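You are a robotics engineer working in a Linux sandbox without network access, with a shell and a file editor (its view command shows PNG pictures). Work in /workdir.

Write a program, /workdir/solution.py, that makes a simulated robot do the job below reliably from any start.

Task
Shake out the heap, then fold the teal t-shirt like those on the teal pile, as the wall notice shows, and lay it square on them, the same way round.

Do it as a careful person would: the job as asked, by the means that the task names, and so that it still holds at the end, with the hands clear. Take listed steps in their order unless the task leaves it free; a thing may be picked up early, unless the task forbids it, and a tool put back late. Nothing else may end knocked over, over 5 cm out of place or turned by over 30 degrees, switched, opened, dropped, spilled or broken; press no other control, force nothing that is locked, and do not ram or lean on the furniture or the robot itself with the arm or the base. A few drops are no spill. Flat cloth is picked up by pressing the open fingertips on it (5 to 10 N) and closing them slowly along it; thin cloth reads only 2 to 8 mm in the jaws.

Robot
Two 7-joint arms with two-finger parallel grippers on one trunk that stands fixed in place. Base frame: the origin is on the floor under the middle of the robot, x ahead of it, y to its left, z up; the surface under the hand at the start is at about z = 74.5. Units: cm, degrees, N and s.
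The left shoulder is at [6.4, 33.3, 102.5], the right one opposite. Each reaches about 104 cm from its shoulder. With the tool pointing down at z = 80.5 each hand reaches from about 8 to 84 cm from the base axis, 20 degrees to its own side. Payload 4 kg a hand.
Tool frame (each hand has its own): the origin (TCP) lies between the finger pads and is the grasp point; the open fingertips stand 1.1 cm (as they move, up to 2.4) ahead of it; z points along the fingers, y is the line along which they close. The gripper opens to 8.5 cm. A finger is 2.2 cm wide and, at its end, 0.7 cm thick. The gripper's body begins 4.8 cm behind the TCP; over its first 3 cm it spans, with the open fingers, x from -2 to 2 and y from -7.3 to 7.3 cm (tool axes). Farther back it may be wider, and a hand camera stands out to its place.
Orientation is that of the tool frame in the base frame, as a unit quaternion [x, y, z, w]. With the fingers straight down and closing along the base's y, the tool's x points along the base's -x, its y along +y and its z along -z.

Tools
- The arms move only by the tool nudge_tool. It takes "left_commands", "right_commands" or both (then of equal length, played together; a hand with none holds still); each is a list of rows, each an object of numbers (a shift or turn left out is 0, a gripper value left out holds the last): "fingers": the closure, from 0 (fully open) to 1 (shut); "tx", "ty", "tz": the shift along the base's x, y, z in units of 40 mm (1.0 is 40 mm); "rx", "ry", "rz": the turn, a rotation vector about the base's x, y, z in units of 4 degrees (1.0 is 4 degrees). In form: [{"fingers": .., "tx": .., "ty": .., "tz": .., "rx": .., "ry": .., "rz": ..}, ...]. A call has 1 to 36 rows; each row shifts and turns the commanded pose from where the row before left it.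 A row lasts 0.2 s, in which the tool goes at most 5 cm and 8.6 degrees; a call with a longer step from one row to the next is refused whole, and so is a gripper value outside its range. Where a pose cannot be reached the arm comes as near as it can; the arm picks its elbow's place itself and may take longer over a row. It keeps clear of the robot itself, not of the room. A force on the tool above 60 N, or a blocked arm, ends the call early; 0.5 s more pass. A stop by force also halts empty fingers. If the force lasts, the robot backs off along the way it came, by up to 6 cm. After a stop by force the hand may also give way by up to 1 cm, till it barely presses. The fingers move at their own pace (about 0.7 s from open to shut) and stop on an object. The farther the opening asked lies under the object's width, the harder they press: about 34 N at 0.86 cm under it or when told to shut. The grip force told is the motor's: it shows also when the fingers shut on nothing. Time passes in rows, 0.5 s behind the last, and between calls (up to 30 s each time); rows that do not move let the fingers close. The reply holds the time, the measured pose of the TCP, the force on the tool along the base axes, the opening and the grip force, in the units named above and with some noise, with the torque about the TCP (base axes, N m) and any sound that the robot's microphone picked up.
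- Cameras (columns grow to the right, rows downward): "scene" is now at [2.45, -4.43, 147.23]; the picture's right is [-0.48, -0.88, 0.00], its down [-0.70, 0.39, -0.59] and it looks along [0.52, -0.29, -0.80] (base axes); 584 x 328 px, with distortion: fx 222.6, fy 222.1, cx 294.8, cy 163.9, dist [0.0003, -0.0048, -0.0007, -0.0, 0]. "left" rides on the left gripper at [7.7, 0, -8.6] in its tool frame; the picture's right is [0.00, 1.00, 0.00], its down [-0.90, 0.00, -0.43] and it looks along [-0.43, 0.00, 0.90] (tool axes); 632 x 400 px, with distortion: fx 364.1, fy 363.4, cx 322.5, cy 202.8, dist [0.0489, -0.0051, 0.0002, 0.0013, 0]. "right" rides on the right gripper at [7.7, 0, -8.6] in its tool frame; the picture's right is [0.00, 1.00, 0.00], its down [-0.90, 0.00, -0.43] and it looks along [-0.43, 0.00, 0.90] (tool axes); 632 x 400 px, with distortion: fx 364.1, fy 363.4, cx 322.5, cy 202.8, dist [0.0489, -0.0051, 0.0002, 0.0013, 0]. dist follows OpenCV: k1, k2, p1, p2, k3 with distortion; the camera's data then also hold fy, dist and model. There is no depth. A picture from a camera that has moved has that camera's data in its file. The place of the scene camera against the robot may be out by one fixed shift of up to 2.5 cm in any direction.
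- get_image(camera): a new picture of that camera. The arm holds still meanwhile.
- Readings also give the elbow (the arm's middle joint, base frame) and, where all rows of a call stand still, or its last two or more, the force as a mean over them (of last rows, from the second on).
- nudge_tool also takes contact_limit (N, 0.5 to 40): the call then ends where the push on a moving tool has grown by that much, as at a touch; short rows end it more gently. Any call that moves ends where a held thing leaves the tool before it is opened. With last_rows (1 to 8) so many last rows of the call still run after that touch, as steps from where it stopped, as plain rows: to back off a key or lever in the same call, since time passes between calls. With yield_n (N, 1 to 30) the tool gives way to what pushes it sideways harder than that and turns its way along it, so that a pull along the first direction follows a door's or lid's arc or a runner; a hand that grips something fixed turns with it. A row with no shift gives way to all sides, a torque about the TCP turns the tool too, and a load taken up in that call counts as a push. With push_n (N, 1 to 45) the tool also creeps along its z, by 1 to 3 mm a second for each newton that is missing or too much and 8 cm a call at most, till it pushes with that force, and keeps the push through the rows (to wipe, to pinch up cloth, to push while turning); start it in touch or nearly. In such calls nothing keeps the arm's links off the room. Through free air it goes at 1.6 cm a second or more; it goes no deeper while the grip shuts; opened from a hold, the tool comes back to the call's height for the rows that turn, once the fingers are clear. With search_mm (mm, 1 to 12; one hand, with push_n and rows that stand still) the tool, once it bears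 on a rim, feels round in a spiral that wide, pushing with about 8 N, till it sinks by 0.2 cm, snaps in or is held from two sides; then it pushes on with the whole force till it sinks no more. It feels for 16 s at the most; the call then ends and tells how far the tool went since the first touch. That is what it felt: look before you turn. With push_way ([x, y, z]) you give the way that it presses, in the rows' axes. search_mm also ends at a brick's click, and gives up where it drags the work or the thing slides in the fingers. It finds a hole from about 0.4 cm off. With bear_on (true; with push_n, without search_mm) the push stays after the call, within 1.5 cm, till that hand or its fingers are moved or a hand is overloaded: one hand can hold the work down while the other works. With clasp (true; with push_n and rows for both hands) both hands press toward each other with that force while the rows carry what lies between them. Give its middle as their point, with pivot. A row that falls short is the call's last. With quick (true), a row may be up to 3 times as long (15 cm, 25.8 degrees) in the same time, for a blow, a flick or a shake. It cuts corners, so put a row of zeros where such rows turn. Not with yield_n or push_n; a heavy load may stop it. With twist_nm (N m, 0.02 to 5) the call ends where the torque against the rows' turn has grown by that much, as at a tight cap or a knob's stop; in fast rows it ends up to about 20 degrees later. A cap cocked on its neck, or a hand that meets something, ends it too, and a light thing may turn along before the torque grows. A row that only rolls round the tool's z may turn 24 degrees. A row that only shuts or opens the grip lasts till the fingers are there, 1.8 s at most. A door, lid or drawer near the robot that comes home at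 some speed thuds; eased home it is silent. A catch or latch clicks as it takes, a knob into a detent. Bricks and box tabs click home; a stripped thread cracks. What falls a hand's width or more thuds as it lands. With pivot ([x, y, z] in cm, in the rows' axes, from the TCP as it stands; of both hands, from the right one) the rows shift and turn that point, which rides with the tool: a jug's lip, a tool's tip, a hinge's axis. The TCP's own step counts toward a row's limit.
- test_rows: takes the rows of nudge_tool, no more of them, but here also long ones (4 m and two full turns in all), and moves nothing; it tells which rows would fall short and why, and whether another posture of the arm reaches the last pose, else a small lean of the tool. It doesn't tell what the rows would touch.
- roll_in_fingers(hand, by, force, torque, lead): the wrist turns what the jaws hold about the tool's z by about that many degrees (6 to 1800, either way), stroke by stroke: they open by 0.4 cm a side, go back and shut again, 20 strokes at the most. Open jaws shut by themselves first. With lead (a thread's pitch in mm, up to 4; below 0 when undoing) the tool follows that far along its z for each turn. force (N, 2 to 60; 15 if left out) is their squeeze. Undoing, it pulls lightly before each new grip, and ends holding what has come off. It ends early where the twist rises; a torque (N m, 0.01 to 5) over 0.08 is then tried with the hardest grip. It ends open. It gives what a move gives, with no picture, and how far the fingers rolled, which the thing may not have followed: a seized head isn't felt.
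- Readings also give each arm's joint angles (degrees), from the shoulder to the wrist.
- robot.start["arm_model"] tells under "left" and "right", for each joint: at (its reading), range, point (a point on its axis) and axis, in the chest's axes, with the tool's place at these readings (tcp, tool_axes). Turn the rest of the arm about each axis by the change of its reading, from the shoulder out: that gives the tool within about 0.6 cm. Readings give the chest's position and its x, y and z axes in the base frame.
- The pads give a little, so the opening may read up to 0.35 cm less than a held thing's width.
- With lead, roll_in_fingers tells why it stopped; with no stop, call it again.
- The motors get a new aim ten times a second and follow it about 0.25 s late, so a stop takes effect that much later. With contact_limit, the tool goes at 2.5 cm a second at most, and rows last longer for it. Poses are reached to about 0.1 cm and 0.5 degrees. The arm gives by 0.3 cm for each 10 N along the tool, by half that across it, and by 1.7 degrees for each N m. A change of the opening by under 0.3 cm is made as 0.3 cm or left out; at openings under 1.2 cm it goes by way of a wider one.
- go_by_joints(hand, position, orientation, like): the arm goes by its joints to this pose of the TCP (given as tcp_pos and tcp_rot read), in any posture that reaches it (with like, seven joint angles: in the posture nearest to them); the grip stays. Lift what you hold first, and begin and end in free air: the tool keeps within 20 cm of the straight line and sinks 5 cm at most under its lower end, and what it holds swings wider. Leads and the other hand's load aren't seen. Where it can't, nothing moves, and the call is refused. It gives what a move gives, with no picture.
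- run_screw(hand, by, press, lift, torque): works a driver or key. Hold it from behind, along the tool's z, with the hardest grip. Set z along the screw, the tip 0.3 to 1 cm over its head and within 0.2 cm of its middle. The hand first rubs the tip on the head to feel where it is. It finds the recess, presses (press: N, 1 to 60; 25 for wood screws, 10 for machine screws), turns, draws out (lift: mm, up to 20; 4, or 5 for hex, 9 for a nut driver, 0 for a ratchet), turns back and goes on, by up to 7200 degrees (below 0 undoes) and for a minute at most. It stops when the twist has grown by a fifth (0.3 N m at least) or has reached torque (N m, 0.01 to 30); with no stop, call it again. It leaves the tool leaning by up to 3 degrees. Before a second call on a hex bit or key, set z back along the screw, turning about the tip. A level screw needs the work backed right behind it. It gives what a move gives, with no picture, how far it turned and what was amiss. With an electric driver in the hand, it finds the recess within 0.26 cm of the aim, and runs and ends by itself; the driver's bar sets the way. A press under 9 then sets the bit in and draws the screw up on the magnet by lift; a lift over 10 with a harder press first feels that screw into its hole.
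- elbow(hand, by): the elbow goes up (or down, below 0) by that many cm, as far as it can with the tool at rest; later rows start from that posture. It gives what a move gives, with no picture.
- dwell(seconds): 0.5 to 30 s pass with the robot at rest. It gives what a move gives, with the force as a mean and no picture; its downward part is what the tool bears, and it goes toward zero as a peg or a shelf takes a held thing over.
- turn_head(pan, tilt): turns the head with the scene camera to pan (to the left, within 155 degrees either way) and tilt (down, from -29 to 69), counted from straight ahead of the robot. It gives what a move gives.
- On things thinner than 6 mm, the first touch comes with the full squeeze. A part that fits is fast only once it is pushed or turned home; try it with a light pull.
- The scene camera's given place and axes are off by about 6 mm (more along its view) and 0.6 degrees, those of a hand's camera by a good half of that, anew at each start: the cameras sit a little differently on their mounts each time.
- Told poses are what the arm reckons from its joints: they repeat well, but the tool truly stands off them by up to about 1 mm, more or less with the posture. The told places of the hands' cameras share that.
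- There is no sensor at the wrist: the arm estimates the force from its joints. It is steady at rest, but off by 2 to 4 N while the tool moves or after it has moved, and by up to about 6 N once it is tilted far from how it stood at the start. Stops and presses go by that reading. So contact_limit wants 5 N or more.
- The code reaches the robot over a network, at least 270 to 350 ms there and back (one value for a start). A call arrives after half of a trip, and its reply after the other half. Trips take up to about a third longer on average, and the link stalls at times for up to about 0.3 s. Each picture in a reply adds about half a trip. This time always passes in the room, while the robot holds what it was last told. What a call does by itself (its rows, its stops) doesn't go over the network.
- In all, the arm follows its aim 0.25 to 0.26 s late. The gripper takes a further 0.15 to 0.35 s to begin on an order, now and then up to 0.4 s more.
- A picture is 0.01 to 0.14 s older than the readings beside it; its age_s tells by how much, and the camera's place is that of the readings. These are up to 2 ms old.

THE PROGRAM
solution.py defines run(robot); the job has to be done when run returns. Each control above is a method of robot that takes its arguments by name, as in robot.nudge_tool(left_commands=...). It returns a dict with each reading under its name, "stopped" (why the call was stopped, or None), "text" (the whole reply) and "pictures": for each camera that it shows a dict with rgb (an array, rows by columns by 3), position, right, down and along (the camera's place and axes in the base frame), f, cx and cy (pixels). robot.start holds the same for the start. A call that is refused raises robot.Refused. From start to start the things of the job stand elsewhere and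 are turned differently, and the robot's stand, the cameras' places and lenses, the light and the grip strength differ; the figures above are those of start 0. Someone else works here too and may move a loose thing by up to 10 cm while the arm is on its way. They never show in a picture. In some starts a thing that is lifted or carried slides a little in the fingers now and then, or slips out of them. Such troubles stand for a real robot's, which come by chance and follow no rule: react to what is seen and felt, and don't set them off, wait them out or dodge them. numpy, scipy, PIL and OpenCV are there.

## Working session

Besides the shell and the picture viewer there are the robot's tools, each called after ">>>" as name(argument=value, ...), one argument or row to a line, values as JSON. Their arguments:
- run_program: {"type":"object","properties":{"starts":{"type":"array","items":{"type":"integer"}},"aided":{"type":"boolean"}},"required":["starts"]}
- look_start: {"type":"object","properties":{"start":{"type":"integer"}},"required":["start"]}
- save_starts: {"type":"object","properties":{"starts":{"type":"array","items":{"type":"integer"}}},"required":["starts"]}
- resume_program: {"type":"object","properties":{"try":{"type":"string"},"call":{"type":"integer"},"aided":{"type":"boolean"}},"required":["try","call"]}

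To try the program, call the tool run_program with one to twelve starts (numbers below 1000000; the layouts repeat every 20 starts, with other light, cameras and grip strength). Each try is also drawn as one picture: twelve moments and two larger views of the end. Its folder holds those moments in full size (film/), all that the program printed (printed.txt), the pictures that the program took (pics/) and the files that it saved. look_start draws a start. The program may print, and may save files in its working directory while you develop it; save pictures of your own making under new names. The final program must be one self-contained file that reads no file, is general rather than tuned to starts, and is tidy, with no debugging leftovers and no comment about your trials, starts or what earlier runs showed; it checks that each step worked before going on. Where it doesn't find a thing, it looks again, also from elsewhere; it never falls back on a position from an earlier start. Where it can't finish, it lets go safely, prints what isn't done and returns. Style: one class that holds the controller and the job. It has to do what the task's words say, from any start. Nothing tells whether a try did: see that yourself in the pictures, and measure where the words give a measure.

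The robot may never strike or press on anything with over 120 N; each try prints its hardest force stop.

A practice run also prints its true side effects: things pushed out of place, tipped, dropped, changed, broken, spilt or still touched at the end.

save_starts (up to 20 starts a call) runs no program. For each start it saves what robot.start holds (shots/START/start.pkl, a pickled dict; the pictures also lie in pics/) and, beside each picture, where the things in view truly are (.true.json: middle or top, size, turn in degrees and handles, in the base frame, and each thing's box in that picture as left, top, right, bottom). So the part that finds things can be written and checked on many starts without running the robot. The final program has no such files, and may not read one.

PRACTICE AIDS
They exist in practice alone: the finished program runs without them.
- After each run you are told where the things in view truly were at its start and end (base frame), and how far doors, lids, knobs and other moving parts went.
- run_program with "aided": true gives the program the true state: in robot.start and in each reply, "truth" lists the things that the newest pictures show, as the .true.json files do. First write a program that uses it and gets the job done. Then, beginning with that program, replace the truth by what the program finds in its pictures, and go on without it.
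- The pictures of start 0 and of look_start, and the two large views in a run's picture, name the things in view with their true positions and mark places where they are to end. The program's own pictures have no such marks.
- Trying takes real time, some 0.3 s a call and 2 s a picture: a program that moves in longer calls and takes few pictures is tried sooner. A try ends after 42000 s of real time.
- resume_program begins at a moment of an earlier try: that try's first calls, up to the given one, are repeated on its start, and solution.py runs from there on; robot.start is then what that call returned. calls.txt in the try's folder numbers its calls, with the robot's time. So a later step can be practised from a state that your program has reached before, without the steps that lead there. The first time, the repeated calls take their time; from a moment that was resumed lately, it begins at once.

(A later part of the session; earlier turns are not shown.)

```bash
cd /workdir/dev; cat ix.py; echo ------; cat lib.py; echo ------; cat geo.py; echo -----; cat dry.py; echo -----; cat mock.py; echo ----; cat tv.py
```

```text
"""interactive harness; pose = [u,v,z,daz,tilt,roll] (daz: lean azimuth less the radial one)"""
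import sys,time,os
sys.path.insert(0,'/workdir/dev')
from kin import *
from geo import *
from scipy import ndimage as ndi
np.set_printoptions(precision=1,suppress=True,linewidth=170)
L,R='left','right'; ZT=74.5
SH={L:np.array([-28.1,-19,102.5]),R:np.array([19.6,27.8,102.5])}
def radial(h,p): return np.degrees(np.arctan2(p[1]-SH[h][1],p[0]-SH[h][0]))
def rot(h,P): return tool(radial(h,P)+P[3],P[4],P[5])
def strain(h,p,az,tilt):
    a,t=np.radians(az),np.radians(tilt); z=np.stack(np.broadcast_arrays(np.sin(t)*np.cos(a),np.sin(t)*np.sin(a),-np.cos(t)),-1)
    w=np.asarray(p[:3])-30.95*z-SH[h]; r=np.hypot(w[...,0],w[...,1]); d=np.hypot(r,w[...,2])
    j4=np.arccos(np.clip((d*d-42.08**2-31.44**2)/(2*42.08*31.44),-1,1)); j2=np.arctan2(r,w[...,2])-np.arctan2(31.44*np.sin(j4),42.08+31.44*np.cos(j4))
    f=j2+j4; fore=np.stack([np.sin(f)*w[...,0]/r,np.sin(f)*w[...,1]/r,np.cos(f)],-1)
    j6=np.degrees(np.arccos(np.clip((fore*z).sum(-1),-1,1))); under=(np.cos(f)*(z[...,0]*w[...,0]+z[...,1]*w[...,1])/r-np.sin(f)*z[...,2])
    j6=np.where(under<0,-j6,j6)
    return 20*np.maximum(0,d-71.5)+6*np.maximum(0,np.degrees(j4)-141)+3*np.maximum(0,10-j6)+3*np.maximum(0,j6-105)+3*np.maximum(0,12-r)
TS=np.arange(-20,140,.5)
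def lean(h,P):
    return TS[np.argmin(np.abs(TS-P[4])+strain(h,P,radial(h,P)+P[3],TS))]
def low(Rm,gap): return (2.4-1.3*(gap/8.5)**2.6)*-Rm[2,2]+1.1*abs(Rm[2,0])+(gap/2+.7)*abs(Rm[2,1])
def stance(h,p,close,gap,w=1.0,zs=0):
    """pose whose level fingertips touch the table at p, closing as nearly as can be along azimuth close"""
    p=np.array([p[0],p[1],ZT+zs+2.3]); rad=radial(h,p)
    if strain(h,p,rad,0.)<3: P=np.r_[p,0,0,-((close-rad)%180-90)]
    else:
        D,Tt=np.meshgrid(np.arange(-60,61,2.),np.arange(0,72,1.)); err=np.abs((close-rad-D)%180-90)
        k=np.argmin(w*err+.7*Tt+strain(h,p+np.array([0,0,0.]),rad+D,Tt)); P=np.r_[p,D.flat[k],Tt.flat[k],0]
    Rm=rot(h,P); P[:2]-=toT(Rm[:,2])[:2]*1.6; P[2]=ZT+zs+low(Rm,gap); return P
class Halt(Exception): pass
class Ix:
    strict=True
    def __init__(s,robot):
        s.r=robot; s.last=robot.start; s.t0=time.time(); s.out=open('log.txt','w'); s.P={}; s.n=0
        for h in (L,R): s.sync(h)
    def log(s,*a): print(*a,file=s.out,flush=True)
    def sync(s,h):
        p=toT(s.last[h+'_tcp_pos']); M=Rot.from_quat(s.last[h+'_tcp_rot']).as_matrix(); z=toT(M[:,2]); tilt=np.degrees(np.arccos(np.clip(-z[2],-1,1))); daz=(np.degrees(np.arctan2(z[1],z[0]))-radial(h,p)+180)%360-180
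        if tilt<2: daz=tilt=0
        if abs(daz)>110: daz=daz%360-180; tilt=-tilt
        M=tool(radial(h,p)+daz,tilt).T@M; s.P[h]=np.r_[p,daz,tilt,np.degrees(np.arctan2(M[1,0],M[0,0]))]
    def state(s,tag=''):
        r=s.last; o=f"[{r['t']:.1f}|{time.time()-s.t0:.0f}] {tag}"
        for h in (L,R): o+=f" {h[0].upper()}{toT(r[h+'_tcp_pos'])} F{toT(r[h+'_ft_force']).round().astype(int)} g{r[h+'_finger_gap']:.2f} q{','.join(str(round(x)) for x in r[h+'_joint angles'])}"
        for l in r['text'].split('\n'):
            if l and not l.startswith(('t:','left_','right_','chest','head pan','stops so far','taken')) and 'allow a turn' not in l: o+='\n   ! '+l[:200]
        s.log(o)
    def trace(s,W,step=4.8,turn=8.):
        """W: hand -> waypoints; returns hand -> list of (pose, fingers)"""
        fine={}
        for h,w in W.items():
            o=[s.P[h]]
            for P in w: o.append(np.r_[P,o[-1][len(P):]])
            o=np.array(o); fine[h]=np.vstack([o[:1]]+[np.linspace(a,b,25)[1:] for a,b in zip(o,o[1:])])
            for P in fine[h][1:]: P[4]=lean(h,P)
            s.P[h]=np.r_[fine[h][-1]]
        cost=0
        for h,Fh in fine.items():
            Q=Rot.from_matrix([rot(h,P) for P in Fh]); cost=np.maximum(cost,np.maximum(np.linalg.norm(np.diff(Fh[:,:3],axis=0),axis=1)/step,np.degrees((Q[1:]*Q[:-1].inv()).magnitude())/turn))
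        c=np.r_[0,np.cumsum(cost+1e-9)]; t=np.linspace(0,c[-1],int(np.ceil(c[-1]))+1)[1:]
        return {h:[np.array([np.interp(x,c,Fh[:,k]) for k in range(6)]) for x in t] for h,Fh in fine.items()}
    def begin(s): s.q={L:[],R:[]}; return s
    def add(s,tr,gap={}):
        n=len(next(iter(tr.values())))
        for h in (L,R):
            g=gap.get(h); s.q[h]+=[(tr[h][i] if h in tr else None,g if np.ndim(g)==0 else g[i]) for i in range(n)]
        return s
    def go(s,left=None,right=None,step=4.8,turn=8.,gap={}):
        W={h:(w if np.ndim(w[0]) else [w]) for h,w in ((L,left),(R,right)) if w is not None}
        return s.add(s.trace(W,step,turn),gap)
    def fingers(s,gap): return s.add({h:[None] for h in gap},gap)
    def hold(s,n=1): return s.add({L:[None]*n})
    def close(s,gap,n=3):
        tr={}
        for h,g in gap.items():
            Rm=rot(h,s.P[h]); tr[h]=[s.P[h]+[0,0,low(Rm,g*(1-k/(n+1)))-low(Rm,g)+.012*k,0,0,0] for k in range(1,n+1)]; s.P[h]=tr[h][-1]
        return s.add(tr,{h:[g*(1-k/(n+1)) for k in range(1,n+1)] for h,g in gap.items()}).fingers({h:0 for h in gap})
    def shut(s,hands,n=4):
        tr={h:[s.P[h]+[0,0,.05*k,0,0,0] for k in range(1,n+1)] for h in hands}
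        for h in hands: s.P[h]=tr[h][-1]
        return s.add(tr,{h:0 for h in hands})
    def play(s,tag='',**kw):
        n=len(s.q[L]); k=-(-n//36); ok=True
        for part in np.array_split(np.arange(n),k):
            a={}
            for h in (L,R):
                q=[s.q[h][i] for i in part]
                if all(P is None and g is None for P,g in q): continue
                p0=np.array(s.last[h+'_tcp_pos']); R0=Rot.from_quat(s.last[h+'_tcp_rot']).as_matrix(); rows=[]
                for P,g in q:
                    row={'tx':0.}
                    if P is not None:
                        p,Rm=T(*P[:3]),rot(h,P); d=(p-p0); w=np.degrees(Rot.from_matrix(Rm@R0.T).as_rotvec()); m=3 if kw.get('quick') else 1
                        d*=min(1,4.98*m/(np.linalg.norm(d)+1e-9)); w*=min(1,8.55*m/(np.linalg.norm(w)+1e-9))
                        row=dict(zip(('tx','ty','tz','rx','ry','rz'),map(float,np.r_[d,w]/4))); p0=p0+d; R0=Rot.from_rotvec(np.radians(w)).as_matrix()@R0
                    if g is not None: row['fingers']=float(1-g/8.5)
                    rows.append(row)
                a[h+'_commands']=rows
            s.last=s.r.nudge_tool(**a,**kw); s.state(f'{tag}({len(part)})')
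            if s.last['stopped'] or 'out of reach' in s.last['text']:
                ok=False; [s.sync(h) for h in (L,R)]
                if s.strict: raise Halt()
                break
        s.begin(); return ok
    def head(s,pan,tilt): s.last=s.r.turn_head(pan=pan,tilt=tilt)
    def wait(s,t): s.last=s.r.dwell(seconds=t); s.state('wait')
    def pic(s,c):
        r=s.r.get_image(camera=c); tr=r.get('truth')
        for t in (tr['things'] if isinstance(tr,dict) else tr or []):
            if 'own_corners' in t and 'folded' not in t['name']: s.truth=toT(t['own_corners']); s.log('   truth',s.truth.round(1).tolist(),'neck',toT(t['neck']),'open',t['lies_open'],'top',t['top_z'])
        return r['pictures'][c]
    def gap(s,h): return s.last[h+'_finger_gap']
    def look(s,u=-10,v=78,z=135,gap=8.5):
        s.go(right=[u,v,z,90-radial(R,[u,v]),25,0],gap={R:gap}); return s
from lib import shirt_pts,tip,tealness,top
def up(P,dz): return np.r_[P[:2],P[2]+dz,P[3:]]
import json
def main(robot,f):
    c=Ix(robot).begin(); c.state('start '+time.strftime('%H:%M:%S'))
    try: f(c)
    except Halt: c.log('halted')
    finally: json.dump({k:np.asarray(v).tolist() for k,v in c.last.items() if 'joint angles' in k or 'gap' in k},open('end.json','w'))
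DRY=bool(os.environ.get('DRY'))
def arc(S0,S1,h,n=4):
    """waypoints of a fold from pose S0 to S1, rising by h"""
    return [up(S0+(S1-S0)*f,h*k) for f,k in ((.12,.45),(.4,1),(.6,1),(.88,.45),(1,0))]
def same(S,p,h,zs=.8):
    """the stance S taken to table place p with the same closing direction, if it can be"""
    y=toT(rot(h,S)[:,1]); P=stance(h,p,np.degrees(np.arctan2(y[1],y[0])),0,zs=zs); P[5]+=180*np.round((P[3]-P[5]-S[3]+S[5])/180); return P
def pinch(c,S,gap=4.5,via={},deep=.2):
    c.go(**{h:via.get(h,[]) +[up(S[h],7),up(S[h],2)] for h in S},gap={h:gap for h in S}).go(**{h:up(S[h],-deep) for h in S},step=1.5).play('down')
    c.shut(list(S),5)
------
import sys, time, json
sys.path.insert(0,'/workdir/dev')
from kin import *
from geo import *
np.set_printoptions(precision=1,suppress=True,linewidth=160)
H=('left','right')
SH={'left':np.array([-28.1,-19]),'right':np.array([19.6,27.8])}
def az_of(h,p): return np.degrees(np.arctan2(p[1]-SH[h][1],p[0]-SH[h][0]))
class Ctl:
    """pose = [u,v,z,az,tilt,roll]"""
    def __init__(s,robot):
        s.r=robot; s.last=robot.start; s.P={}; s.t0=time.time()
        for h in H: s.sync(h)
    def sync(s,h):
        p=toT(s.last[h+'_tcp_pos']); R=Rot.from_quat(s.last[h+'_tcp_rot']).as_matrix()
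        z=toT(R[:,2]); tilt=np.degrees(np.arccos(-z[2])); az=np.degrees(np.arctan2(z[1],z[0]))
        nat=az_of(h,p)
        if tilt<2: az=nat; tilt=0
        az=nat+(az-nat+180)%360-180
        if abs(az-nat)>120: az=nat+(az-nat)%360-180; tilt=-tilt
        M=tool(az,tilt).T@R; roll=np.degrees(np.arctan2(M[1,0],M[0,0]))
        s.P[h]=np.r_[p,az,tilt,roll]
    def state(s,tag=''):
        r=s.last
        o=f"[{r['t']:.1f}|{time.time()-s.t0:.0f}] {tag}"
        for h in H: o+=f"\n   {h[0]} {toT(r[h+'_tcp_pos'])} F{toT(r[h+'_ft_force'])} gap {r[h+'_finger_gap']} q{np.round(r[h+'_joint angles']).astype(int)}"
        for l in r['text'].split('\n'):
            if l and not l.startswith(('t:','left_','right_','chest','head pan')) and 'allow a turn' not in l: o+='\n   ! '+l
        print(o,flush=True)
    def rows(s,h,poses,fingers=None):
        p0=np.array(s.last[h+'_tcp_pos']); R0=Rot.from_quat(s.last[h+'_tcp_rot']).as_matrix(); out=[]
        for i,P in enumerate(poses):
            p=T(*P[:3]); R=tool(*P[3:]); d=(p-p0)/4; w=np.degrees(Rot.from_matrix(R@R0.T).as_rotvec())/4
            row=dict(zip(('tx','ty','tz','rx','ry','rz'),map(float,np.r_[d,w])))
            if fingers is not None: row['fingers']=float(fingers[i])
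            out.append(row); p0,R0=p,R
        return out
    def play(s,tr,fing=None,tag='',**kw):
        n=len(next(iter(tr.values())))
        for i in range(0,n,36):
            a={h+'_commands':s.rows(h,tr[h][i:i+36],None if not fing or h not in fing else fing[h][i:i+36]) for h in tr}
            s.last=s.r.nudge_tool(**a,**kw)
            bad=s.last['stopped'] or 'out of reach' in s.last['text']
            for h in tr:
                s.P[h]=np.array(tr[h][min(n,i+36)-1],float)
                if bad: s.sync(h)
            if bad: break
        s.state(tag); return not bad
    def full(s,h,P,prev):
        P=list(P)
        if len(P)==3: P+=list(prev[3:])
        if P[3] is None: P[3]=az_of(h,P)
        return np.array(P,float)
    def move(s,left=None,right=None,step=4.0,turn=7.0,grip=None,tag='',**kw):
        W={h:w for h,w in zip(H,(left,right)) if w is not None}
        for h in W:
            w=W[h] if np.ndim(W[h][0]) or isinstance(W[h][0],(list,tuple)) else [W[h]]
            o=[s.P[h]]
            for P in w: o.append(s.full(h,P,o[-1]))
            W[h]=o
        tr={h:[] for h in W}
        for k in range(len(next(iter(W.values())))-1):
            n=1
            for h in W:
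                a,b=W[h][k],W[h][k+1]
                Rs=[tool(*(a+(b-a)*t)[3:]) for t in np.linspace(0,1,9)]
                ang=max(np.degrees(Rot.from_matrix(x@y.T).magnitude()) for x,y in zip(Rs,Rs[1:]))*8
                n=max(n,int(np.ceil(max(np.linalg.norm((b-a)[:3])/step,ang/turn))))
            for h in W: tr[h]+=[W[h][k]+(W[h][k+1]-W[h][k])*(i+1)/n for i in range(n)]
        n=len(next(iter(tr.values())))
        return s.play(tr,None if grip is None else {h:[grip]*n for h in tr},tag,**kw)
    def grip(s,hands,f,n=1,f0=0,tag='grip',**kw):
        hands=[hands] if isinstance(hands,str) else hands
        s.last=s.r.nudge_tool(**{h+'_commands':[{'fingers':float(f0+(f-f0)*(i+1)/n)} for i in range(n)] for h in hands},**kw); s.state(tag)
    def posture(s,h,P):
        P=s.full(h,P,s.P[h]); az=az_of(h,P)
        like=[135-az if h=='left' else az-135,35,0,90,0,50,P[5] if h=='left' else -P[5]]
        s.last=s.r.go_by_joints(hand=h,position=list(map(float,T(*P[:3]))),orientation=list(map(float,Rot.from_matrix(tool(*P[3:])).as_quat())),like=list(map(float,like)))
        s.P[h]=P; s.state('posture')
    def head(s,pan,tilt): s.last=s.r.turn_head(pan=pan,tilt=tilt)
    def wait(s,t): s.last=s.r.dwell(seconds=t); s.state('wait')
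    def pic(s,c):
        r=s.r.get_image(camera=c); s.truth=r.get('truth')
        if s.truth: s.show_truth(s.truth)
        return r['pictures'][c]
    def show_truth(s,tr):
        for t in (tr['things'] if isinstance(tr,dict) else tr):
            if 'own_corners' in t: print('   truth',toT(t['own_corners']).round(1).tolist(),'neck',toT(t['neck']),'open',t['lies_open'],'top',t['top_z'],'c',toT(t['centre']),{k:v for k,v in t.items() if k not in('own_corners','neck','lies_open','top_z','centre','corners','box','name')})
            else: print('   truth',t)

import os
from scipy import ndimage as ndi
ZT=74.5
def planar(r,z,t):
    t=np.radians(t); wx=r-30.95*np.sin(t); wz=z-102.5+30.95*np.cos(t); d=np.hypot(wx,wz)
    c=(d*d-42.08**2-31.44**2)/(2*42.08*31.44); j4=np.arccos(np.clip(c,-1,1))
    j2=np.arctan2(wx,wz)-np.arctan2(31.44*np.sin(j4),42.08+31.44*np.cos(j4))
    return np.degrees(j2),np.degrees(j4),180-np.degrees(t+j2+j4),d
def lean(h,p,want=0):
    t=np.arange(-20,140.); j2,j4,j6,d=planar(np.linalg.norm(np.array(p[:2])-SH[h]),p[2],t)
    cost=np.abs(t-want)+20*np.maximum(0,d-70.5)+6*np.maximum(0,j4-138)+3*np.maximum(0,22-j6)+3*np.maximum(0,j6-105)
    return t[np.argmin(cost)]
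def pose(h,u,v,z,want=0,roll=0): return [u,v,z,az_of(h,[u,v]),lean(h,[u,v,z],want),roll]
def roll_for(az,tilt,close):
    """roll that puts the closing line in the vertical plane of table azimuth close"""
    d=np.radians((close-az)%180-90)
    return -np.degrees(np.arctan2(np.sin(d)*np.cos(np.radians(tilt)),np.cos(d)))
S=3.0; U0,U1,V0,V1=-70,100,30,124
def grid(z=ZT+.5):
    vv,uu=np.meshgrid(np.arange(V1,V0,-1/S),np.arange(U0,U1,1/S),indexing='ij')
    return uu,vv,uu[...,None]*U+vv[...,None]*V+z*Z
GU,GV,GP=grid()
def tealness(rgb):
    b=cv2.GaussianBlur(rgb.astype(np.float32),(0,0),.8); t=np.log((b[...,1]+b[...,2])/2+6)-np.log(b[...,0]+6)
    return t
def top(p,img=None):
    uv=project(p,GP).astype(np.float32); return cv2.remap(p['rgb'] if img is None else img,uv[...,0],uv[...,1],cv2.INTER_LINEAR)
def shirt_pts(p,umax=46):
    t=tealness(p['rgb']); m=top(p,(t>np.percentile(t,35)+.25).astype(np.float32))>.5
    m&=(GU<umax)&(GV<121); m=ndi.binary_opening(m,iterations=1)
    lab,n=ndi.label(ndi.binary_dilation(m,iterations=4)); k=np.argmax(np.bincount(lab[m],minlength=n+1))
    m=ndi.binary_fill_holes(m&(lab==k)); return np.c_[GU[m],GV[m]]
def tip(P,d,depth=4):
    d=np.array(d,float)/np.linalg.norm(d); s=P@d; e=P[np.argmax(s)]
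    return P[np.linalg.norm(P-e,axis=1)<depth].mean(0)
class Late(Exception): pass
def guard(minutes,slot=None):
    """dev: wall-clock limit for a batch"""
    f='/workdir/dev/batch.t0'
    if not os.path.exists(f): open(f,'w').write(str(time.time()))
    t0=float(open(f).read()); print('began',round(time.time()-t0),'s into batch',flush=True)
    if slot and time.time()-t0>slot*60: raise Late()
    st=Ctl.state
    def state(s,tag=''):
        st(s,tag)
        if time.time()-t0>minutes*60: raise Late()
    Ctl.state=state
def start_no():
    try: return int(os.getcwd().split('start')[-1])
    except Exception: return int(os.environ.get('START',0))
------
import numpy as np, cv2, json, pickle
def load(path):
    p=json.load(open(path.replace('.png','.json')))
    for k in ('position','right','down','along','dist'): p[k]=np.array(p[k],float)
    p['rgb']=cv2.imread(path)[...,::-1].copy()
    return p
def K(p): return np.array([[p['f'],0,p['cx']],[0,p['fy'],p['cy']],[0,0,1.]])
def Rm(p): return np.array([p['right'],p['down'],p['along']])
def project(p,P):
    P=np.asarray(P,float); q=(P-p['position'])@Rm(p).T
    z=np.maximum(q[...,2],1e-3); x=q[...,0]/z; y=q[...,1]/z
    k1,k2,p1,p2,k3=p['dist']; r2=np.minimum(x*x+y*y,4); g=1+k1*r2+k2*r2*r2+k3*r2**3
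    return np.stack([p['f']*(x*g+2*p1*x*y+p2*(r2+2*x*x))+p['cx'],p['fy']*(y*g+p1*(r2+2*y*y)+2*p2*x*y)+p['cy']],-1)
def rays(p,uv):
    n=cv2.undistortPoints(np.asarray(uv,float).reshape(-1,1,2),K(p),p['dist']).reshape(-1,2)
    d=np.c_[n,np.ones(len(n))]@Rm(p); return d/np.linalg.norm(d,axis=1)[:,None]
def hit(p,uv,z):
    d=rays(p,uv); return p['position']+d*((z-p['position'][2])/d[:,2])[:,None]
def ortho(p,z,x0,x1,y0,y1,s=4):
    X,Y=np.meshgrid(np.arange(x1,x0,-1/s),np.arange(y1,y0,-1/s),indexing='ij')
    uv=project(p,np.stack([X,Y,0*X+z],-1)).astype(np.float32)
    return cv2.remap(p['rgb'],uv[...,0],uv[...,1],cv2.INTER_LINEAR)
-----
"""kinematic dry run of solution.py from the end of a try: dry.py RUN"""
import sys,os,re,importlib.util
sys.path.insert(0,'/workdir/dev')
from mock import *
os.environ['DRY']='1'
from ix import *
import json
class M(Mock):
    def rep(s):
        r=Mock.rep(s); print('   q',s.q[L].round().astype(int),s.q[R].round().astype(int),'clear',getattr(s,'clear',0),'j6',np.round(getattr(s,'j6',0)),'dq',round(getattr(s,'dq',0))); return r
m=M(0)
st=json.load(open(sys.argv[1]))
for h in (L,R): m.q[h]=np.array(st[h+'_joint angles'],float); m.gap[h]=st[h+'_finger_gap']
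pics=m.start['pictures']; m.start=m.rep(); m.start['pictures']=pics
os.makedirs('/tmp/dry',exist_ok=True); os.chdir('/tmp/dry'); os.environ['DRY']='1'
Ix.log=lambda s,*a:print(*a)
sp=importlib.util.spec_from_file_location('sol','/workdir/solution.py'); x=importlib.util.module_from_spec(sp); sp.loader.exec_module(x); x.run(m)
-----
import sys,os,importlib.util,pickle
sys.path.insert(0,'/workdir/dev')
from kin import *
class Mock:
    class Refused(Exception): pass
    def __init__(s,n):
        s.start=pickle.load(open(f'/workdir/shots/{n%20}/start.pkl','rb')); s.arm={h:Arm(s.start,h) for h in('left','right')}
        s.q={h:s.arm[h].q0.copy() for h in s.arm}; s.t=0; s.gap={h:8.5 for h in s.arm}; s.note=''
    def rep(s):
        r={'t':s.t,'stopped':None,'text':s.note,'pictures':{}}; s.note=''; s.t+=.4
        for h,a in s.arm.items():
            p,R,P,_=a.fk(s.q[h]); r.update({h+'_tcp_pos':p,h+'_tcp_rot':Rot.from_matrix(R).as_quat(),h+'_ft_force':np.zeros(3),h+'_finger_gap':s.gap[h],h+'_joint angles':s.q[h],h+'_elbow':P[3]})
        return r
    def nudge_tool(s,left_commands=None,right_commands=None,quick=False,**kw):
        C={h:r for h,r in (('left',left_commands),('right',right_commands)) if r}; n=len(next(iter(C.values()))); assert n<=36; cur={h:s.arm[h].fk(s.q[h])[:2] for h in C}; s.clear=(99,); s.j6=[999,-999]; s.dq=0
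        for i in range(n):
            for h in C:
                r=C[h][i]; p,R=cur[h]
                d=4*np.array([r.get(k,0) for k in('tx','ty','tz')]); w=4*np.array([r.get(k,0) for k in('rx','ry','rz')]); k=3 if quick else 1
                if np.linalg.norm(d)>5*k or np.linalg.norm(w)>8.6*k: raise s.Refused(f'long row {h} {i} {d} {w}')
                p=p+d; R=Rot.from_rotvec(np.radians(w)).as_matrix()@R; cur[h]=p,R; q0=s.q[h]
                s.q[h],e,er,_=s.arm[h].ik(p,R,s.q[h],n=12,up=0); s.dq=max(s.dq,np.abs(s.q[h]-q0).max()); s.j6=[min(s.j6[0],s.q[h][5]),max(s.j6[1],s.q[h][5])]
                if e>.5 or er>2: s.note+=f'{h} out of reach row {i} {e:.1f} {er:.1f}\n'
                if 'fingers' in r: s.gap[h]=max(.4,8.5*(1-r['fingers']))
            s.clear=min(s.clear,(*map(float,clearance(s.arm,s.q['left'],s.q['right'])),i))
            if s.note: break
        s.t+=.2*n+.5; return s.rep()
    def go_by_joints(s,hand,position,orientation,like=None):
        s.q[hand],e,er,_=s.arm[hand].ik(np.array(position),Rot.from_quat(orientation).as_matrix(),like); assert e<.3; s.t+=3; return s.rep()
    def turn_head(s,pan,tilt): s.t+=1.5; return s.rep()
    def dwell(s,seconds): s.t+=seconds; return s.rep()
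    def get_image(s,camera): s.t+=.5; return {'pictures':{camera:s.start['pictures']['scene']}}
if __name__=='__main__':
    os.environ['START']=sys.argv[1]
    sp=importlib.util.spec_from_file_location('sol','/workdir/solution.py'); m=importlib.util.module_from_spec(sp); sp.loader.exec_module(m); m.run(Mock(int(sys.argv[1])))
    if os.path.exists('/workdir/dev/batch.t0'): os.remove('/workdir/dev/batch.t0')
----
"""tv.py RUN [filters]: log, raw pictures and top views -> o.png"""
import sys,glob,os
sys.path.insert(0,'/workdir/dev')
from kin import *; from geo import *
run=glob.glob('/workdir/runs/'+sys.argv[1]+'*')[0]
if os.path.exists(run+'/log.txt') and 'q' not in os.environ: print(open(run+'/log.txt').read())
if os.path.exists(run+'/calls.txt'): print(open(run+'/calls.txt').read().strip().split('\n')[-1])
fs=sorted(glob.glob(run+'/pics/*.png')); print([os.path.basename(f)[:-4] for f in fs]); ims=[]
box=eval(os.environ.get('box','-65,61,42,122')); s=632/(box[1]-box[0]); z=float(os.environ.get('z',74.8))
for a in sys.argv[2:] or [os.path.basename(f)[:3] for f in fs]:
    t=a.startswith('t'); f=[f for f in fs if os.path.basename(f).startswith(a.lstrip('t').zfill(3))][0]; p=load(f); b=np.zeros((400,632,3),np.uint8)
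    if t:
        vv,uu=np.meshgrid(box[3]-np.arange(400)/s,box[0]+np.arange(632)/s,indexing='ij'); uv=project(p,uu[...,None]*U+vv[...,None]*V+z*Z).astype(np.float32)
        b=cv2.remap(p['rgb'][...,::-1],uv[...,0],uv[...,1],cv2.INTER_CUBIC)
        for u in range(-70,130,10):
            x=int(round((u-box[0])*s)); cv2.putText(b,str(u),(x-8,396),0,.33,(0,255,255),1)
            for v in range(30,130,10): cv2.circle(b,(x,int(round((box[3]-v)*s))),1,(0,255,255),-1)
        for v in range(30,130,10): cv2.putText(b,str(v),(2,int((box[3]-v)*s)+3),0,.33,(0,255,255),1)
    else: b[:p['rgb'].shape[0],:p['rgb'].shape[1]]=p['rgb'][...,::-1]
    b=np.clip(b*1.25,0,255).astype(np.uint8); cv2.putText(b,a+os.path.basename(f)[3:-4],(30,14),0,.5,(0,255,255),1); ims.append(b)
if ims:
    c=min(2,len(ims)); ims+=[ims[0]*0]*(-len(ims)%c); cv2.imwrite('/workdir/dev/o.png',np.vstack([np.hstack(ims[i:i+c]) for i in range(0,len(ims),c)]))
```

```bash
cd /workdir/dev; cat tm.py; echo ------; cat t12.py; echo ------; cat t15.py; echo -----; cat run2.sh; echo; cat hands.py; nproc; free -g
```

```text
from hands import *; from render import *; import time,sys,pickle,os
H=dict(hem=(22.4,0),pit=(22.6,40),cuff=(26.2,37.3),tip=(35.4,48),sh=(20.5,60.6),neck=(7.8,67)); K=sys.argv[1]
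w=World(**dict(zip(('Lb','mu_c','mu_t'),{'r':(1.1,1.,.45),'s':(1.4,.9,.4)}[K])),H=H); c=w.c; c.set_pile(150,78,0); ims=[]
def snap(el=90,sz=(36,30),s=3.5,tag=''):
    m=(c.X.min(0)+c.X.max(0))/2; im=np.ascontiguousarray(view(c,box=(m[0]-sz[0],m[0]+sz[0],m[1]-sz[1],m[1]+sz[1]),s=s,el=el)); cv2.putText(im,f'{tag} {c.X[:,2].max():.1f}',(3,12),0,.4,(0,0,255),1); ims.append(im)
def restore(X):
    for h in w.h: h.drop(); h.aim=h.gap=5
    c.x[:,:c.n]=X.T; c.v[:]=0; c.stamp+=5; c.still=0; w.advance(.1)
def moved(X,F0,F1):
    return Rot.from_euler('z',F1[2]-F0[2],degrees=True).apply(X-[*F0[:2],0])+[*F1[:2],0]
def grip(k,pts,r=1.5):
    h=w.h[k]; h.drop(); pts=np.atleast_2d(pts); j=np.nonzero((np.linalg.norm(c.X[:,None,:2]-pts,axis=2)<r).any(1))[0]
    h.R=np.eye(3); h.p=np.r_[pts.mean(0),c.X[j,2].mean()]; h.ids=j; h.loc=h.local()[j]; c.w[j]=0; h.state='held'; h.aim=h.gap=0; return h.p.copy()
def move(paths,rots=None,speed=20):
    """paths: hand -> points; rots: hand -> rotation vectors (deg) from the grip's frame"""
    for i in range(len(next(iter(paths.values())))):
        g=[(np.array(paths[k][i],float),Rot.from_rotvec(np.radians(rots[k][i])).as_matrix() if rots else w.h[k].R) if k in paths else None for k in (0,1)]
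        w.advance(max(.12,max(np.linalg.norm(x[0]-h.p) for x,h in zip(g,w.h) if x)/speed),g)
def over(p,d,shape,z1):
    d=np.array(d,float); return [np.r_[p[:2]+d*f,p[2]+(z1-p[2])*f+z] for f,z in shape]
def fold(pts,ds,hs,z1,ax,ang=150,r=1.5):
    sh=((.1,.4),(.25,.8),(.4,1),(.6,1),(.75,.8),(.88,.5),(1,0)); P={k:over(grip(k,pts[k],r),ds[k],[(f,z*hs[k]) for f,z in sh],z1) for k in (0,1)}
    move(P,{k:[np.array(ax)*ang*f for f,z in sh] for k in (0,1)}); w.release()
------
from tm import *
c.flat(-9,84.5,90); c.stamp+=5; w.advance(.3); print(c.X.min(0),c.X.max(0)); u0=-9; v0=c.X[:,1].min()
for sg in (-1,1): fold([(u0+sg*21.6,v0+1),(u0+sg*34.3,v0+48)],[(-sg*13.6,0),(-sg*39,0)],(3,9),1.3,(0,-sg,0)); snap()
S=c.X.copy(); m=S[S[:,1]<v0+4,0]; fold([(m.min()+1.5,v0+1),(m.max()-1.5,v0+1)],[(0,59.5)]*2,(17,17),1.8,(-1,0,0)); snap(); P=c.X.copy(); print(np.ptp(P,axis=0),P.min(0)); pickle.dump((S,P),open(K+'2.pkl','wb'))
restore(S); p=grip(1,[(u0+11.5,v0+52),(u0+11.5,v0+61)]); o=np.array([u0,v0+18,0]); A=np.arange(-6,-91,-6)
move({1:[Rot.from_euler('z',a,degrees=True).apply(p-o)+o for a in A]},{1:[(0,0,a) for a in A]},15); w.release(); snap(sz=(42,35),s=3,tag='swing')
restore(P); x0,y0,_=P.min(0); x1,y1,_=P.max(0); p=grip(1,[(x1-2.2,y0+12.5),(x1-2.2,y0+21.5)]); move({1:[p+[30,0,0]]}); w.release(); snap(tag='slide')
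sheet(ims,5,K+'.png')
------
from tm import *
P=pickle.load(open(K+'2.pkl','rb'))[1]+[0,-25,0]; restore(P); x0,y0,_=P.min(0); x1,y1,_=P.max(0); sh=((.04,.45),(.15,.85),(.3,1),(.7,1),(.88,.7),(1,0))
if not os.path.exists(K+'4.pkl'):
    Q={k:over(grip(k,p,1.7),(2*(x1-x0)+3,0),[(f,z*10) for f,z in sh],2.2) for k,p in enumerate([(x0+1.5,y0+2.5),(x0+1.5,y0+29)])}
    move(Q,{k:[np.array((0,1,0))*170*f for f,z in sh] for k in (0,1)}); w.release(); pickle.dump(c.X.copy(),open(K+'4.pkl','wb'))
X=pickle.load(open(K+'4.pkl','rb')); m=(X.min(0)+X.max(0))/2; X=X-[m[0],m[1],0]; a,b=X[:,0].max(),X[:,1].max(); C=np.array([60,76.]); c.set_pile(*C,0)
def pl(F,q): return np.array(F[:2])+Rot.from_euler('z',F[2],degrees=True).apply([*q,0])[:2]
def pose():
    m=c.X.mean(0)[:2]; A=X[:,:2]-X[:,:2].mean(0); B=c.X[:,:2]-m; t=np.degrees(np.arctan2((A[:,0]*B[:,1]-A[:,1]*B[:,0]).sum(),(A*B).sum())); return (*pl((*m,t),-X[:,:2].mean(0)),t)
def put(ang,dy,gap=1.):
    Y=moved(X,(0,0,0),(0,0,ang)); F=(C[0]-14.3-gap-Y[:,0].max(),C[1]+dy,ang); restore(Y+[*F[:2],0]); return F
def drag(q,F,pts,turn=None,speed=14):
    p=grip(1,pl(F,q),1.7); move({1:[np.r_[p[:2],pts[0][2]]]+pts},{1:[(0,0,t) for t in [0]+(turn or [0]*len(pts))]},speed); w.release()
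def slide(q,G):
    F=pose(); p=grip(1,[pl(F,np.add(q,(0,d))) for d in (-4.6,4.6)]); T=np.linspace(0,1,6)[1:]
    move({1:[np.r_[pl(np.add(F,np.subtract(G,F)*t),q),p[2]] for t in T]},{1:[(0,0,(G[2]-F[2])*t) for t in T]},12); w.release()
if __name__=='__main__':
  for d in (9,16):
    F=put(0,0); q=(a-2,-b+2); p=pl(F,q); drag(q,F,[np.r_[p+[d,0],6.5]]); snap(tag=f'one{d}')
    F=pose(); q=(a-2,-b+29); p=pl(F,q); drag(q,F,[np.r_[C[0]-17.3+d+2,C[1]+q[1],6.5]]); snap(tag='two'); slide((a-2.2,-1),(*C,0)); snap(tag='slide')
  q=(a-2,-b+2)
  for ang,dy in ((30,3),(10,0)):
    F=put(ang,dy); p=pl(F,q); e=C+q-[6,0]; drag(q,F,[np.r_[e,6.5]]); snap(tag=f'corner{ang}'); slide((a-2.2,3),(*C,0)); snap(tag='slide')
  sheet(ims,5,K+'.png')
-----
(python3 $1 r & python3 $1 s; wait); python3 -c "
import cv2,numpy as np
cv2.imwrite('o.png',np.vstack([cv2.imread(k+'.png') for k in 'rs']))"

"""Gripper model on top of my cloth simulator (table frame, z from the table top)."""
from cloth import *
from scipy.spatial.transform import Rotation as Rot
def down(close,tilt=0,az=0):
    """tool frame: fingers closing along azimuth close"""
    a=np.radians(close); y=np.array([np.cos(a),np.sin(a),0]); z=np.array([0,0,-1.]); R=np.c_[np.cross(y,z),y,z]
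    b=np.radians(az); return Rot.from_rotvec(np.radians(tilt)*np.array([np.sin(b),-np.cos(b),0])).as_matrix()@R
def tip_ahead(gap): return 2.4-1.3*(gap/8.5)**2.6
class Hand:
    def __init__(s,cl):
        s.c=cl; s.p=np.array([0,0,200.]); s.R=down(0); s.gap=8.5; s.aim=8.5; s.ids=np.zeros(0,int); s.loc=np.zeros((0,3)); s.state='open'; s.read=8.5; s.layers=0; s.depth=99
    def local(s): return (s.c.X-s.p)@s.R
    def drop(s):
        c=s.c; c.w[s.ids]=1; had=len(s.ids); s.ids=np.zeros(0,int); s.state='open'; c.still=0
        if had:
            v=c.v.copy(); near=np.r_[np.linalg.norm(c.X-s.p,axis=1)<9,np.zeros(c.N-c.n,bool)]
            for i in range(14): c.v[:]=0; c.step(1 if i<8 else 2)
            c.v[:]=v*~near
    def fingers(s,dt):
        c=s.c
        if s.aim>s.gap+1e-6:
            if len(s.ids): s.drop()
            s.gap=min(s.aim,s.gap+12*dt); s.read=s.gap; s.state='open'
        elif s.aim<s.gap-1e-6 and s.state!='held':
            g=max(s.aim,s.gap-6*dt); tz=tip_ahead(s.gap)
            if s.state=='open':
                L=s.local(); pad=(np.abs(L[:,0])<1.1+.42*c.h)&(L[:,2]<tz+.7+1.1*abs(s.R[2,0]))&(L[:,2]>-4)&(c.w[:c.n]>0)
                if (pad&(np.abs(L[:,1])<s.gap/2+1.2)).any():
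                    i=np.nonzero(pad&(np.abs(np.abs(L[:,1])-s.gap/2-.35)<.5*c.h)&(L[:,2]>tz-3))[0]
                    s.ids=i; s.loc=L[i].copy(); s.sg=np.sign(L[i,1]); c.w[i]=0; s.state='closing'; s.z0=c.X[i,2].copy(); s.g0=s.gap
                    s.mid=np.nonzero(pad&(np.abs(L[:,1])<s.gap/2)&(c.w[:c.n]>0))[0]
            if s.state=='closing':
                c.still=0; y=s.loc[:,1]-s.sg*(s.gap-g)/2; s.loc[:,1]=s.sg*np.maximum(s.sg*y,.3+.8*(s.z0-.1).clip(0,1.2))
                L=(c.X[s.mid]-s.p)@s.R; over=L[:,1]-L[:,1].clip(-g/2-.2,g/2+.2)
                c.v[:,s.mid]+=(-s.R[:,1][:,None]*over*(9000*dt)+np.array([0,0,2200*dt])[:,None]).astype(F)
                if g<.9:
                    L=s.local(); i=np.union1d(s.ids,s.mid[np.abs(L[s.mid,1])<1.3]); i=i[(L[i,2]<tz+1.2)]
                    c.w[s.ids]=1; s.ids=i; s.loc=L[i].copy(); c.w[i]=0; s.state='held' if len(i) else 'open'
                    s.read=min(2.5,.14+.018*len(i)*(c.h/1.9)**2); s.gap=g=s.read
            if s.state!='held': s.gap=s.read=g
    def drive(s,p,R,dt):
        s.p,s.R=p,R
        if len(s.ids):
            T=s.loc@R.T+p
            if s.state=='closing': T[:,2]=s.z0
            T[:,2]=np.maximum(T[:,2],.1); s.c.v[:,s.ids]=((T-s.c.X[s.ids])/dt).T
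class World:
    def __init__(s,**kw):
        s.c=Cloth(**kw); s.h=[Hand(s.c),Hand(s.c)]; s.t=0; s.awake=0; s.on_frame=None; s.ft=0
    def advance(s,T,goal=None):
        """goal: per hand (p,R) or None"""
        c=s.c; goal=goal or [None,None]; A=[]
        for h,g in zip(s.h,goal):
            g=g or (h.p,h.R); A.append((h.p.copy(),h.R.copy(),np.asarray(g[0],float),Rot.from_matrix(g[1]@h.R.T).as_rotvec()))
            if len(h.ids) and (np.abs(A[-1][2]-h.p).max()>1e-3 or np.abs(A[-1][3]).max()>1e-4): c.still=0
        t=0
        while t<T-1e-9:
            sleep=c.still>.25
            if sleep: dt=min(.02,T-t)
            else:
                k=c.plan(); dt=k*c.dt
            t+=dt; f=min(1,t/T)
            for h,(p0,R0,p1,w) in zip(s.h,A):
                h.fingers(dt); th=np.linalg.norm(w)*f; R=R0
                if th>1e-9:
                    a=w*f/th; K=np.array([[0,-a[2],a[1]],[a[2],0,-a[0]],[-a[1],a[0],0]]); R=(np.eye(3)+np.sin(th)*K+(1-np.cos(th))*K@K)@R0
                h.drive(p0+(p1-p0)*f,R,dt)
            if not sleep:
                c.step(k); s.awake+=dt
                moving=any(len(h.ids) and (h.state=='closing' or np.abs(a[2]-a[0]).max()>1e-3) for h,a in zip(s.h,A))
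                c.still=c.still+dt if not moving and np.percentile(np.abs(c.v[:,:c.n:7]).max(0),97)<.7 else 0
                if c.still>.25: c.v[:]=0
        s.t+=t
    # direct helpers for strategy tests
    def pinch(s,spots,gap=4.5):
        for h,q in zip(s.h,spots):
            if q is None: continue
            h.drop(); h.gap=h.aim=gap; h.R=down(q[2]); h.p=np.array([q[0],q[1],(q[3] if len(q)>3 else 0)+2.3]); h.aim=0
        s.advance(gap/6+.1)
    def path(s,L=None,R=None,speed=22,turn=(0,0)):
        n=len(L if L is not None else R)
        for k in range(n):
            g=[None if P is None else (np.array(P[k],float),Rot.from_euler('z',a/n,degrees=True).as_matrix()@h.R) for P,h,a in zip((L,R),s.h,turn)]
            s.advance(max(.05,max(np.linalg.norm(x[0]-h.p) for x,h in zip(g,s.h) if x)/speed),g)
    def release(s,which=(0,1),wait=.8):
        s.advance(.3)
        for k in which: s.h[k].aim=5
        s.advance(wait)
    def at(s,px,py): return s.c.X[s.c.near(px,py)].astype(float)
def crossings(c):
    X=c.X.astype(float); E,T=c.E,c.T
    m=cKDTree(X[E].mean(1)).sparse_distance_matrix(cKDTree(X[T].mean(1)),c.h*1.15,output_type='ndarray'); e,t=E[m['i']],T[m['j']]
    k=~(e[:,:,None]==t[:,None,:]).any((1,2)); e,t=e[k],t[k]
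    o=X[e[:,0]]; d=X[e[:,1]]-o; a=X[t[:,0]]; e1=X[t[:,1]]-a; e2=X[t[:,2]]-a; p=np.cross(d,e2); det=(e1*p).sum(1)+1e-12; s=o-a; u=(s*p).sum(1)/det; q=np.cross(s,e1); v=(d*q).sum(1)/det; w=(e2*q).sum(1)/det
    k=(u>0)&(v>0)&(u+v<1)&(w>0)&(w<1); e,t=e[k],t[k]; far=np.linalg.norm(c.M[e[:,0],:2]-c.M[t[:,0],:2],axis=1)>5
    return int((~far).sum()),int(far.sum()),e,t
def hang(w,m0,m1,r=2.2):
    """start hanging from two pattern points, hands along v"""
    c=w.c
    for h in w.h: h.drop()
    d=np.subtract(m1,m0); D=np.hypot(*d); e=d/D; nrm=np.array([e[1],-e[0]]); P=c.M[:,:2]-m0
    sg=1 if (P@nrm).mean()>0 else -1
    rng=np.random.default_rng(int(D*100)); a=P@e; b=P@nrm*sg
    c.x[:,:c.n]=c.M[:,2]*.13*sg+.8*np.sin(a/7+rng.uniform(0,6))*b/50+.004*np.minimum(b,0)**2*rng.choice([-1,1]),a-D/2+76,85-b; c.v[:]=0; c.still=0; c.stamp+=5
    for h,m in zip(w.h,(m0,m1)):
        j=np.nonzero(np.hypot(*(c.M[:,:2]-m).T)<r)[0]; h.R=down(90); h.p=c.X[j].mean(0).astype(float); h.ids=j; h.loc=h.local()[j]; c.w[j]=0; h.state='held'; h.aim=h.gap=0
    return D
2
               total        used        free      shared  buff/cache   available
Mem:               3           0           3           0           0           3
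Swap:              0           0           0
```

View /workdir/start0/pics/000_scene.png

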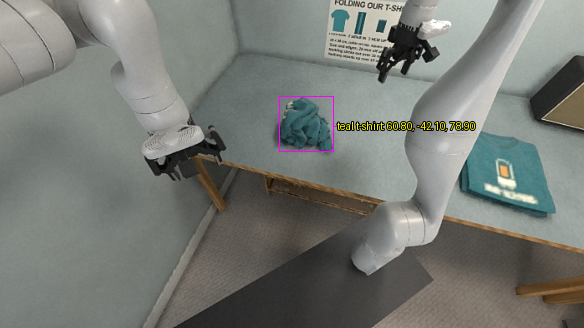

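```bash
cd /workdir; ls runs/020_start0 runs/020_start0/pics runs/020_start0/film; cat runs/020_start0/calls.txt | cut -c1-150; cat runs/020_start0/log.txt; cat shots/0/pics/*scene*.true.json | head -80
```

```text
runs/020_start0:
calls.txt
end.json
film
film.png
log.txt
pics
printed.txt
solution.py

runs/020_start0/film:
00_95s.png
01_101s.png
02_119s.png
03_126s.png
04_134s.png
05_142s.png
06_150s.png
07_160s.png
08_163s.png
09_168s.png
10_183s.png
11_188s.png

runs/020_start0/pics:
072_scene.json
072_scene.png
077_scene.json
077_scene.png
079_scene.json
079_scene.png
081_right.json
081_right.png
082_scene.json
082_scene.png
086_scene.json
086_scene.png
088_right.json
088_right.png
1 1.5 s turn_head
2 6.3 s nudge_tool
3 6.7 s get_image
4 11.4 s nudge_tool
5 11.8 s get_image
6 13.9 s nudge_tool
7 22.6 s nudge_tool
8 28.9 s nudge_tool
9 36.2 s nudge_tool
10 36.6 s get_image
11 43.8 s nudge_tool
12 44.2 s get_image
13 47.7 s nudge_tool
14 48.1 s get_image
15 62.0 s nudge_tool
16 62.4 s get_image
17 66.3 s nudge_tool
18 66.6 s get_image
19 70.4 s nudge_tool
20 75.7 s nudge_tool
21 79.2 s nudge_tool
22 79.6 s get_image
23 82.0 s nudge_tool
24 82.3 s get_image
25 87.7 s nudge_tool
26 88.0 s get_image
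27 93.2 s nudge_tool
28 93.7 s get_image
29 94.3 s get_image
30 94.9 s get_image
31 101.2 s nudge_tool
32 105.2 s nudge_tool
33 107.8 s nudge_tool
34 109.9 s nudge_tool
35 112.9 s nudge_tool
36 113.3 s get_image
37 119.2 s nudge_tool
38 119.6 s get_image
39 125.9 s nudge_tool
40 126.3 s get_image
41 126.8 s get_image
42 133.7 s nudge_tool
43 134.0 s get_image
44 138.6 s nudge_tool
45 141.5 s nudge_tool
46 149.2 s nudge_tool
47 149.6 s get_image
48 150.2 s get_image
49 156.5 s nudge_tool
50 160.2 s nudge_tool
51 162.8 s nudge_tool
52 163.2 s get_image
53 167.5 s nudge_tool
54 167.9 s get_image
55 173.1 s nudge_tool
56 173.5 s get_image
57 174.2 s get_image
58 177.9 s nudge_tool
59 180.0 s nudge_tool
60 182.9 s nudge_tool
61 183.3 s get_image
62 186.9 s nudge_tool
63 187.3 s get_image
[150.2|0] start 14:19:08 L[-33.9  38.1  16. ] F[-1  0  0] g3.48 q60,34,37,90,-32,51,38 R[-11.   77.6  52.9] F[-2  1  2] g8.52 q-9,28,-14,28,27,102,-36
[156.5|39] down(24) L[-22.   51.9  -0.1] F[ 1 -1  6] g5.59 q60,77,53,31,-52,84,-81 R[ 2.8 52.1 -0.1] F[ 1  2 12] g5.69 q-22,32,-13,135,30,14,26
[160.2|158] pinch(6) L[-22.   51.7   2. ] F[1 1 0] g0.60 q59,76,53,28,-51,87,-82 R[ 3.  51.7  2. ] F[2 0 1] g0.53 q-27,30,-19,133,26,21,30
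[162.8|242] pull(7) L[-22.   31.   18.9] F[0 1 0] g0.60 q86,41,64,84,-37,78,-65 R[ 3.1 31.  19. ] F[0 2 0] g0.48 q-22,-19,-38,135,-13,61,37
   truth [[3.4, 29.8, 18.0], [-18.8, 30.3, 21.9], [-16.9, 71.8, 1.5], [-8.7, 71.1, 2.7]] neck [-7.8 83.7  0.2] open 0.49 top 22.1
top 85.521824 75.021824
[167.5|394] fold(15) L[-22.   75.1   3.7] F[-1  1  2] g0.53 q60,78,42,42,-77,25,-51 R[ 3.  75.1  3.2] F[ 0 -1  1] g0.48 q-35,43,-13,93,13,45,60
   truth [[3.1, 73.8, 2.5], [-19.1, 72.8, 5.6], [-16.8, 74.6, 1.0], [-9.4, 73.6, 2.4]] neck [-7.6 85.7  0.5] open 0.31 top 6.3
[173.1|499] off(20) L[-36.  38.  16.] F[0 0 1] g3.04 q58,35,39,90,-35,52,43 R[-9. 70. 50.] F[-2  0  0] g8.52 q-2,18,1,46,14,100,-38
   truth [[3.2, 73.5, 3.3], [-19.1, 82.0, 3.6], [-16.8, 74.6, 1.1], [-9.3, 73.6, 2.4]] neck [-7.6 85.7  0.5] open 0.31 top 5.6
rect [-8.9 69.3 -6.6] 31.9 35.8
   truth [[3.2, 73.5, 3.3], [-19.1, 82.0, 3.6], [-16.8, 74.6, 1.1], [-9.3, 73.6, 2.4]] neck [-7.6 85.7  0.5] open 0.31 top 5.6
[177.9|522] over(13) L[-36.  38.  16.] F[0 1 0] g3.04 q59,35,40,89,-36,53,43 R[ 4.9 68.6  1.1] F[1 1 1] g8.52 q-34,40,-12,108,14,35,52
[180.0|581] touch(5) L[-36.  38.  16.] F[0 1 0] g3.04 q59,36,40,89,-36,53,43 R[ 4.9 68.8 -0.4] F[1 0 4] g8.52 q-34,41,-11,108,15,32,51
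   ! stopped in row 5 (right hand): the force on the tool changed by as much as was asked; the commanded pose now lies on the row's line, as far along as the tool got
.79, 134.09]
right joints allow a turn about the tool's z of: [300.0, -170.0]
chest position: [-0.0, 0.01, 102.49]
chest axes: [[1.0, 0.0, 0.0001], [0.0, 1.0, -0.0001], [-0.0001, 0.0001, 1.0]]
head pan, tilt: [-41.9, 38.0]
stops so far: 1
stopped in row 5 (right hand): the force on the tool changed by as much as was asked; the commanded pose now lies on the row's line, as far along as the tool got
[182.9|672] slide(10) L[-36.  38.  16.] F[0 1 0] g3.04 q59,36,40,89,-36,53,43 R[20.7 68.9 -0.6] F[-3  0  7] g8.60 q-58,41,-14,112,18,29,70
   truth [[19.2, 73.5, 2.3], [-4.2, 82.5, 3.2], [-1.8, 74.8, 1.2], [6.4, 74.1, 2.3]] neck [ 7.6 85.8  0.3] open 0.31 top 5.5
[186.9|747] look(13) L[-36.  38.  16.] F[0 1 0] g3.04 q59,35,40,90,-36,53,43 R[ 5.2 69.9 49.7] F[0 1 1] g8.52 q-32,7,-13,62,10,94,-24
   truth [[18.7, 74.0, 3.3], [-4.2, 82.5, 3.2], [-1.8, 74.8, 1.2], [6.2, 74.1, 2.3]] neck [ 7.6 85.8  0.3] open 0.31 top 5.4
rect [ 6.2 69.5 -6.6] 32.1 35.9
{"time_s": 0.0, "things": [{"name": "teal t-shirt", "centre": [60.8, -42.1, 78.9], "corners": [[45.9, -47.7, 75.2], [63.5, -54.8, 75.5], [70.7, -41.2, 80.6], [59.5, -30.7, 74.8]], "top_z": 88.9, "own_corners": [[53.6, -36.0, 74.9], [62.9, -41.5, 74.7], [46.3, -45.3, 75.7], [60.2, -33.0, 74.6]], "lies_open": 0.12, "neck": [66.3, -52.1, 75.0], "box": [279, 96, 333, 151]}]}
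```

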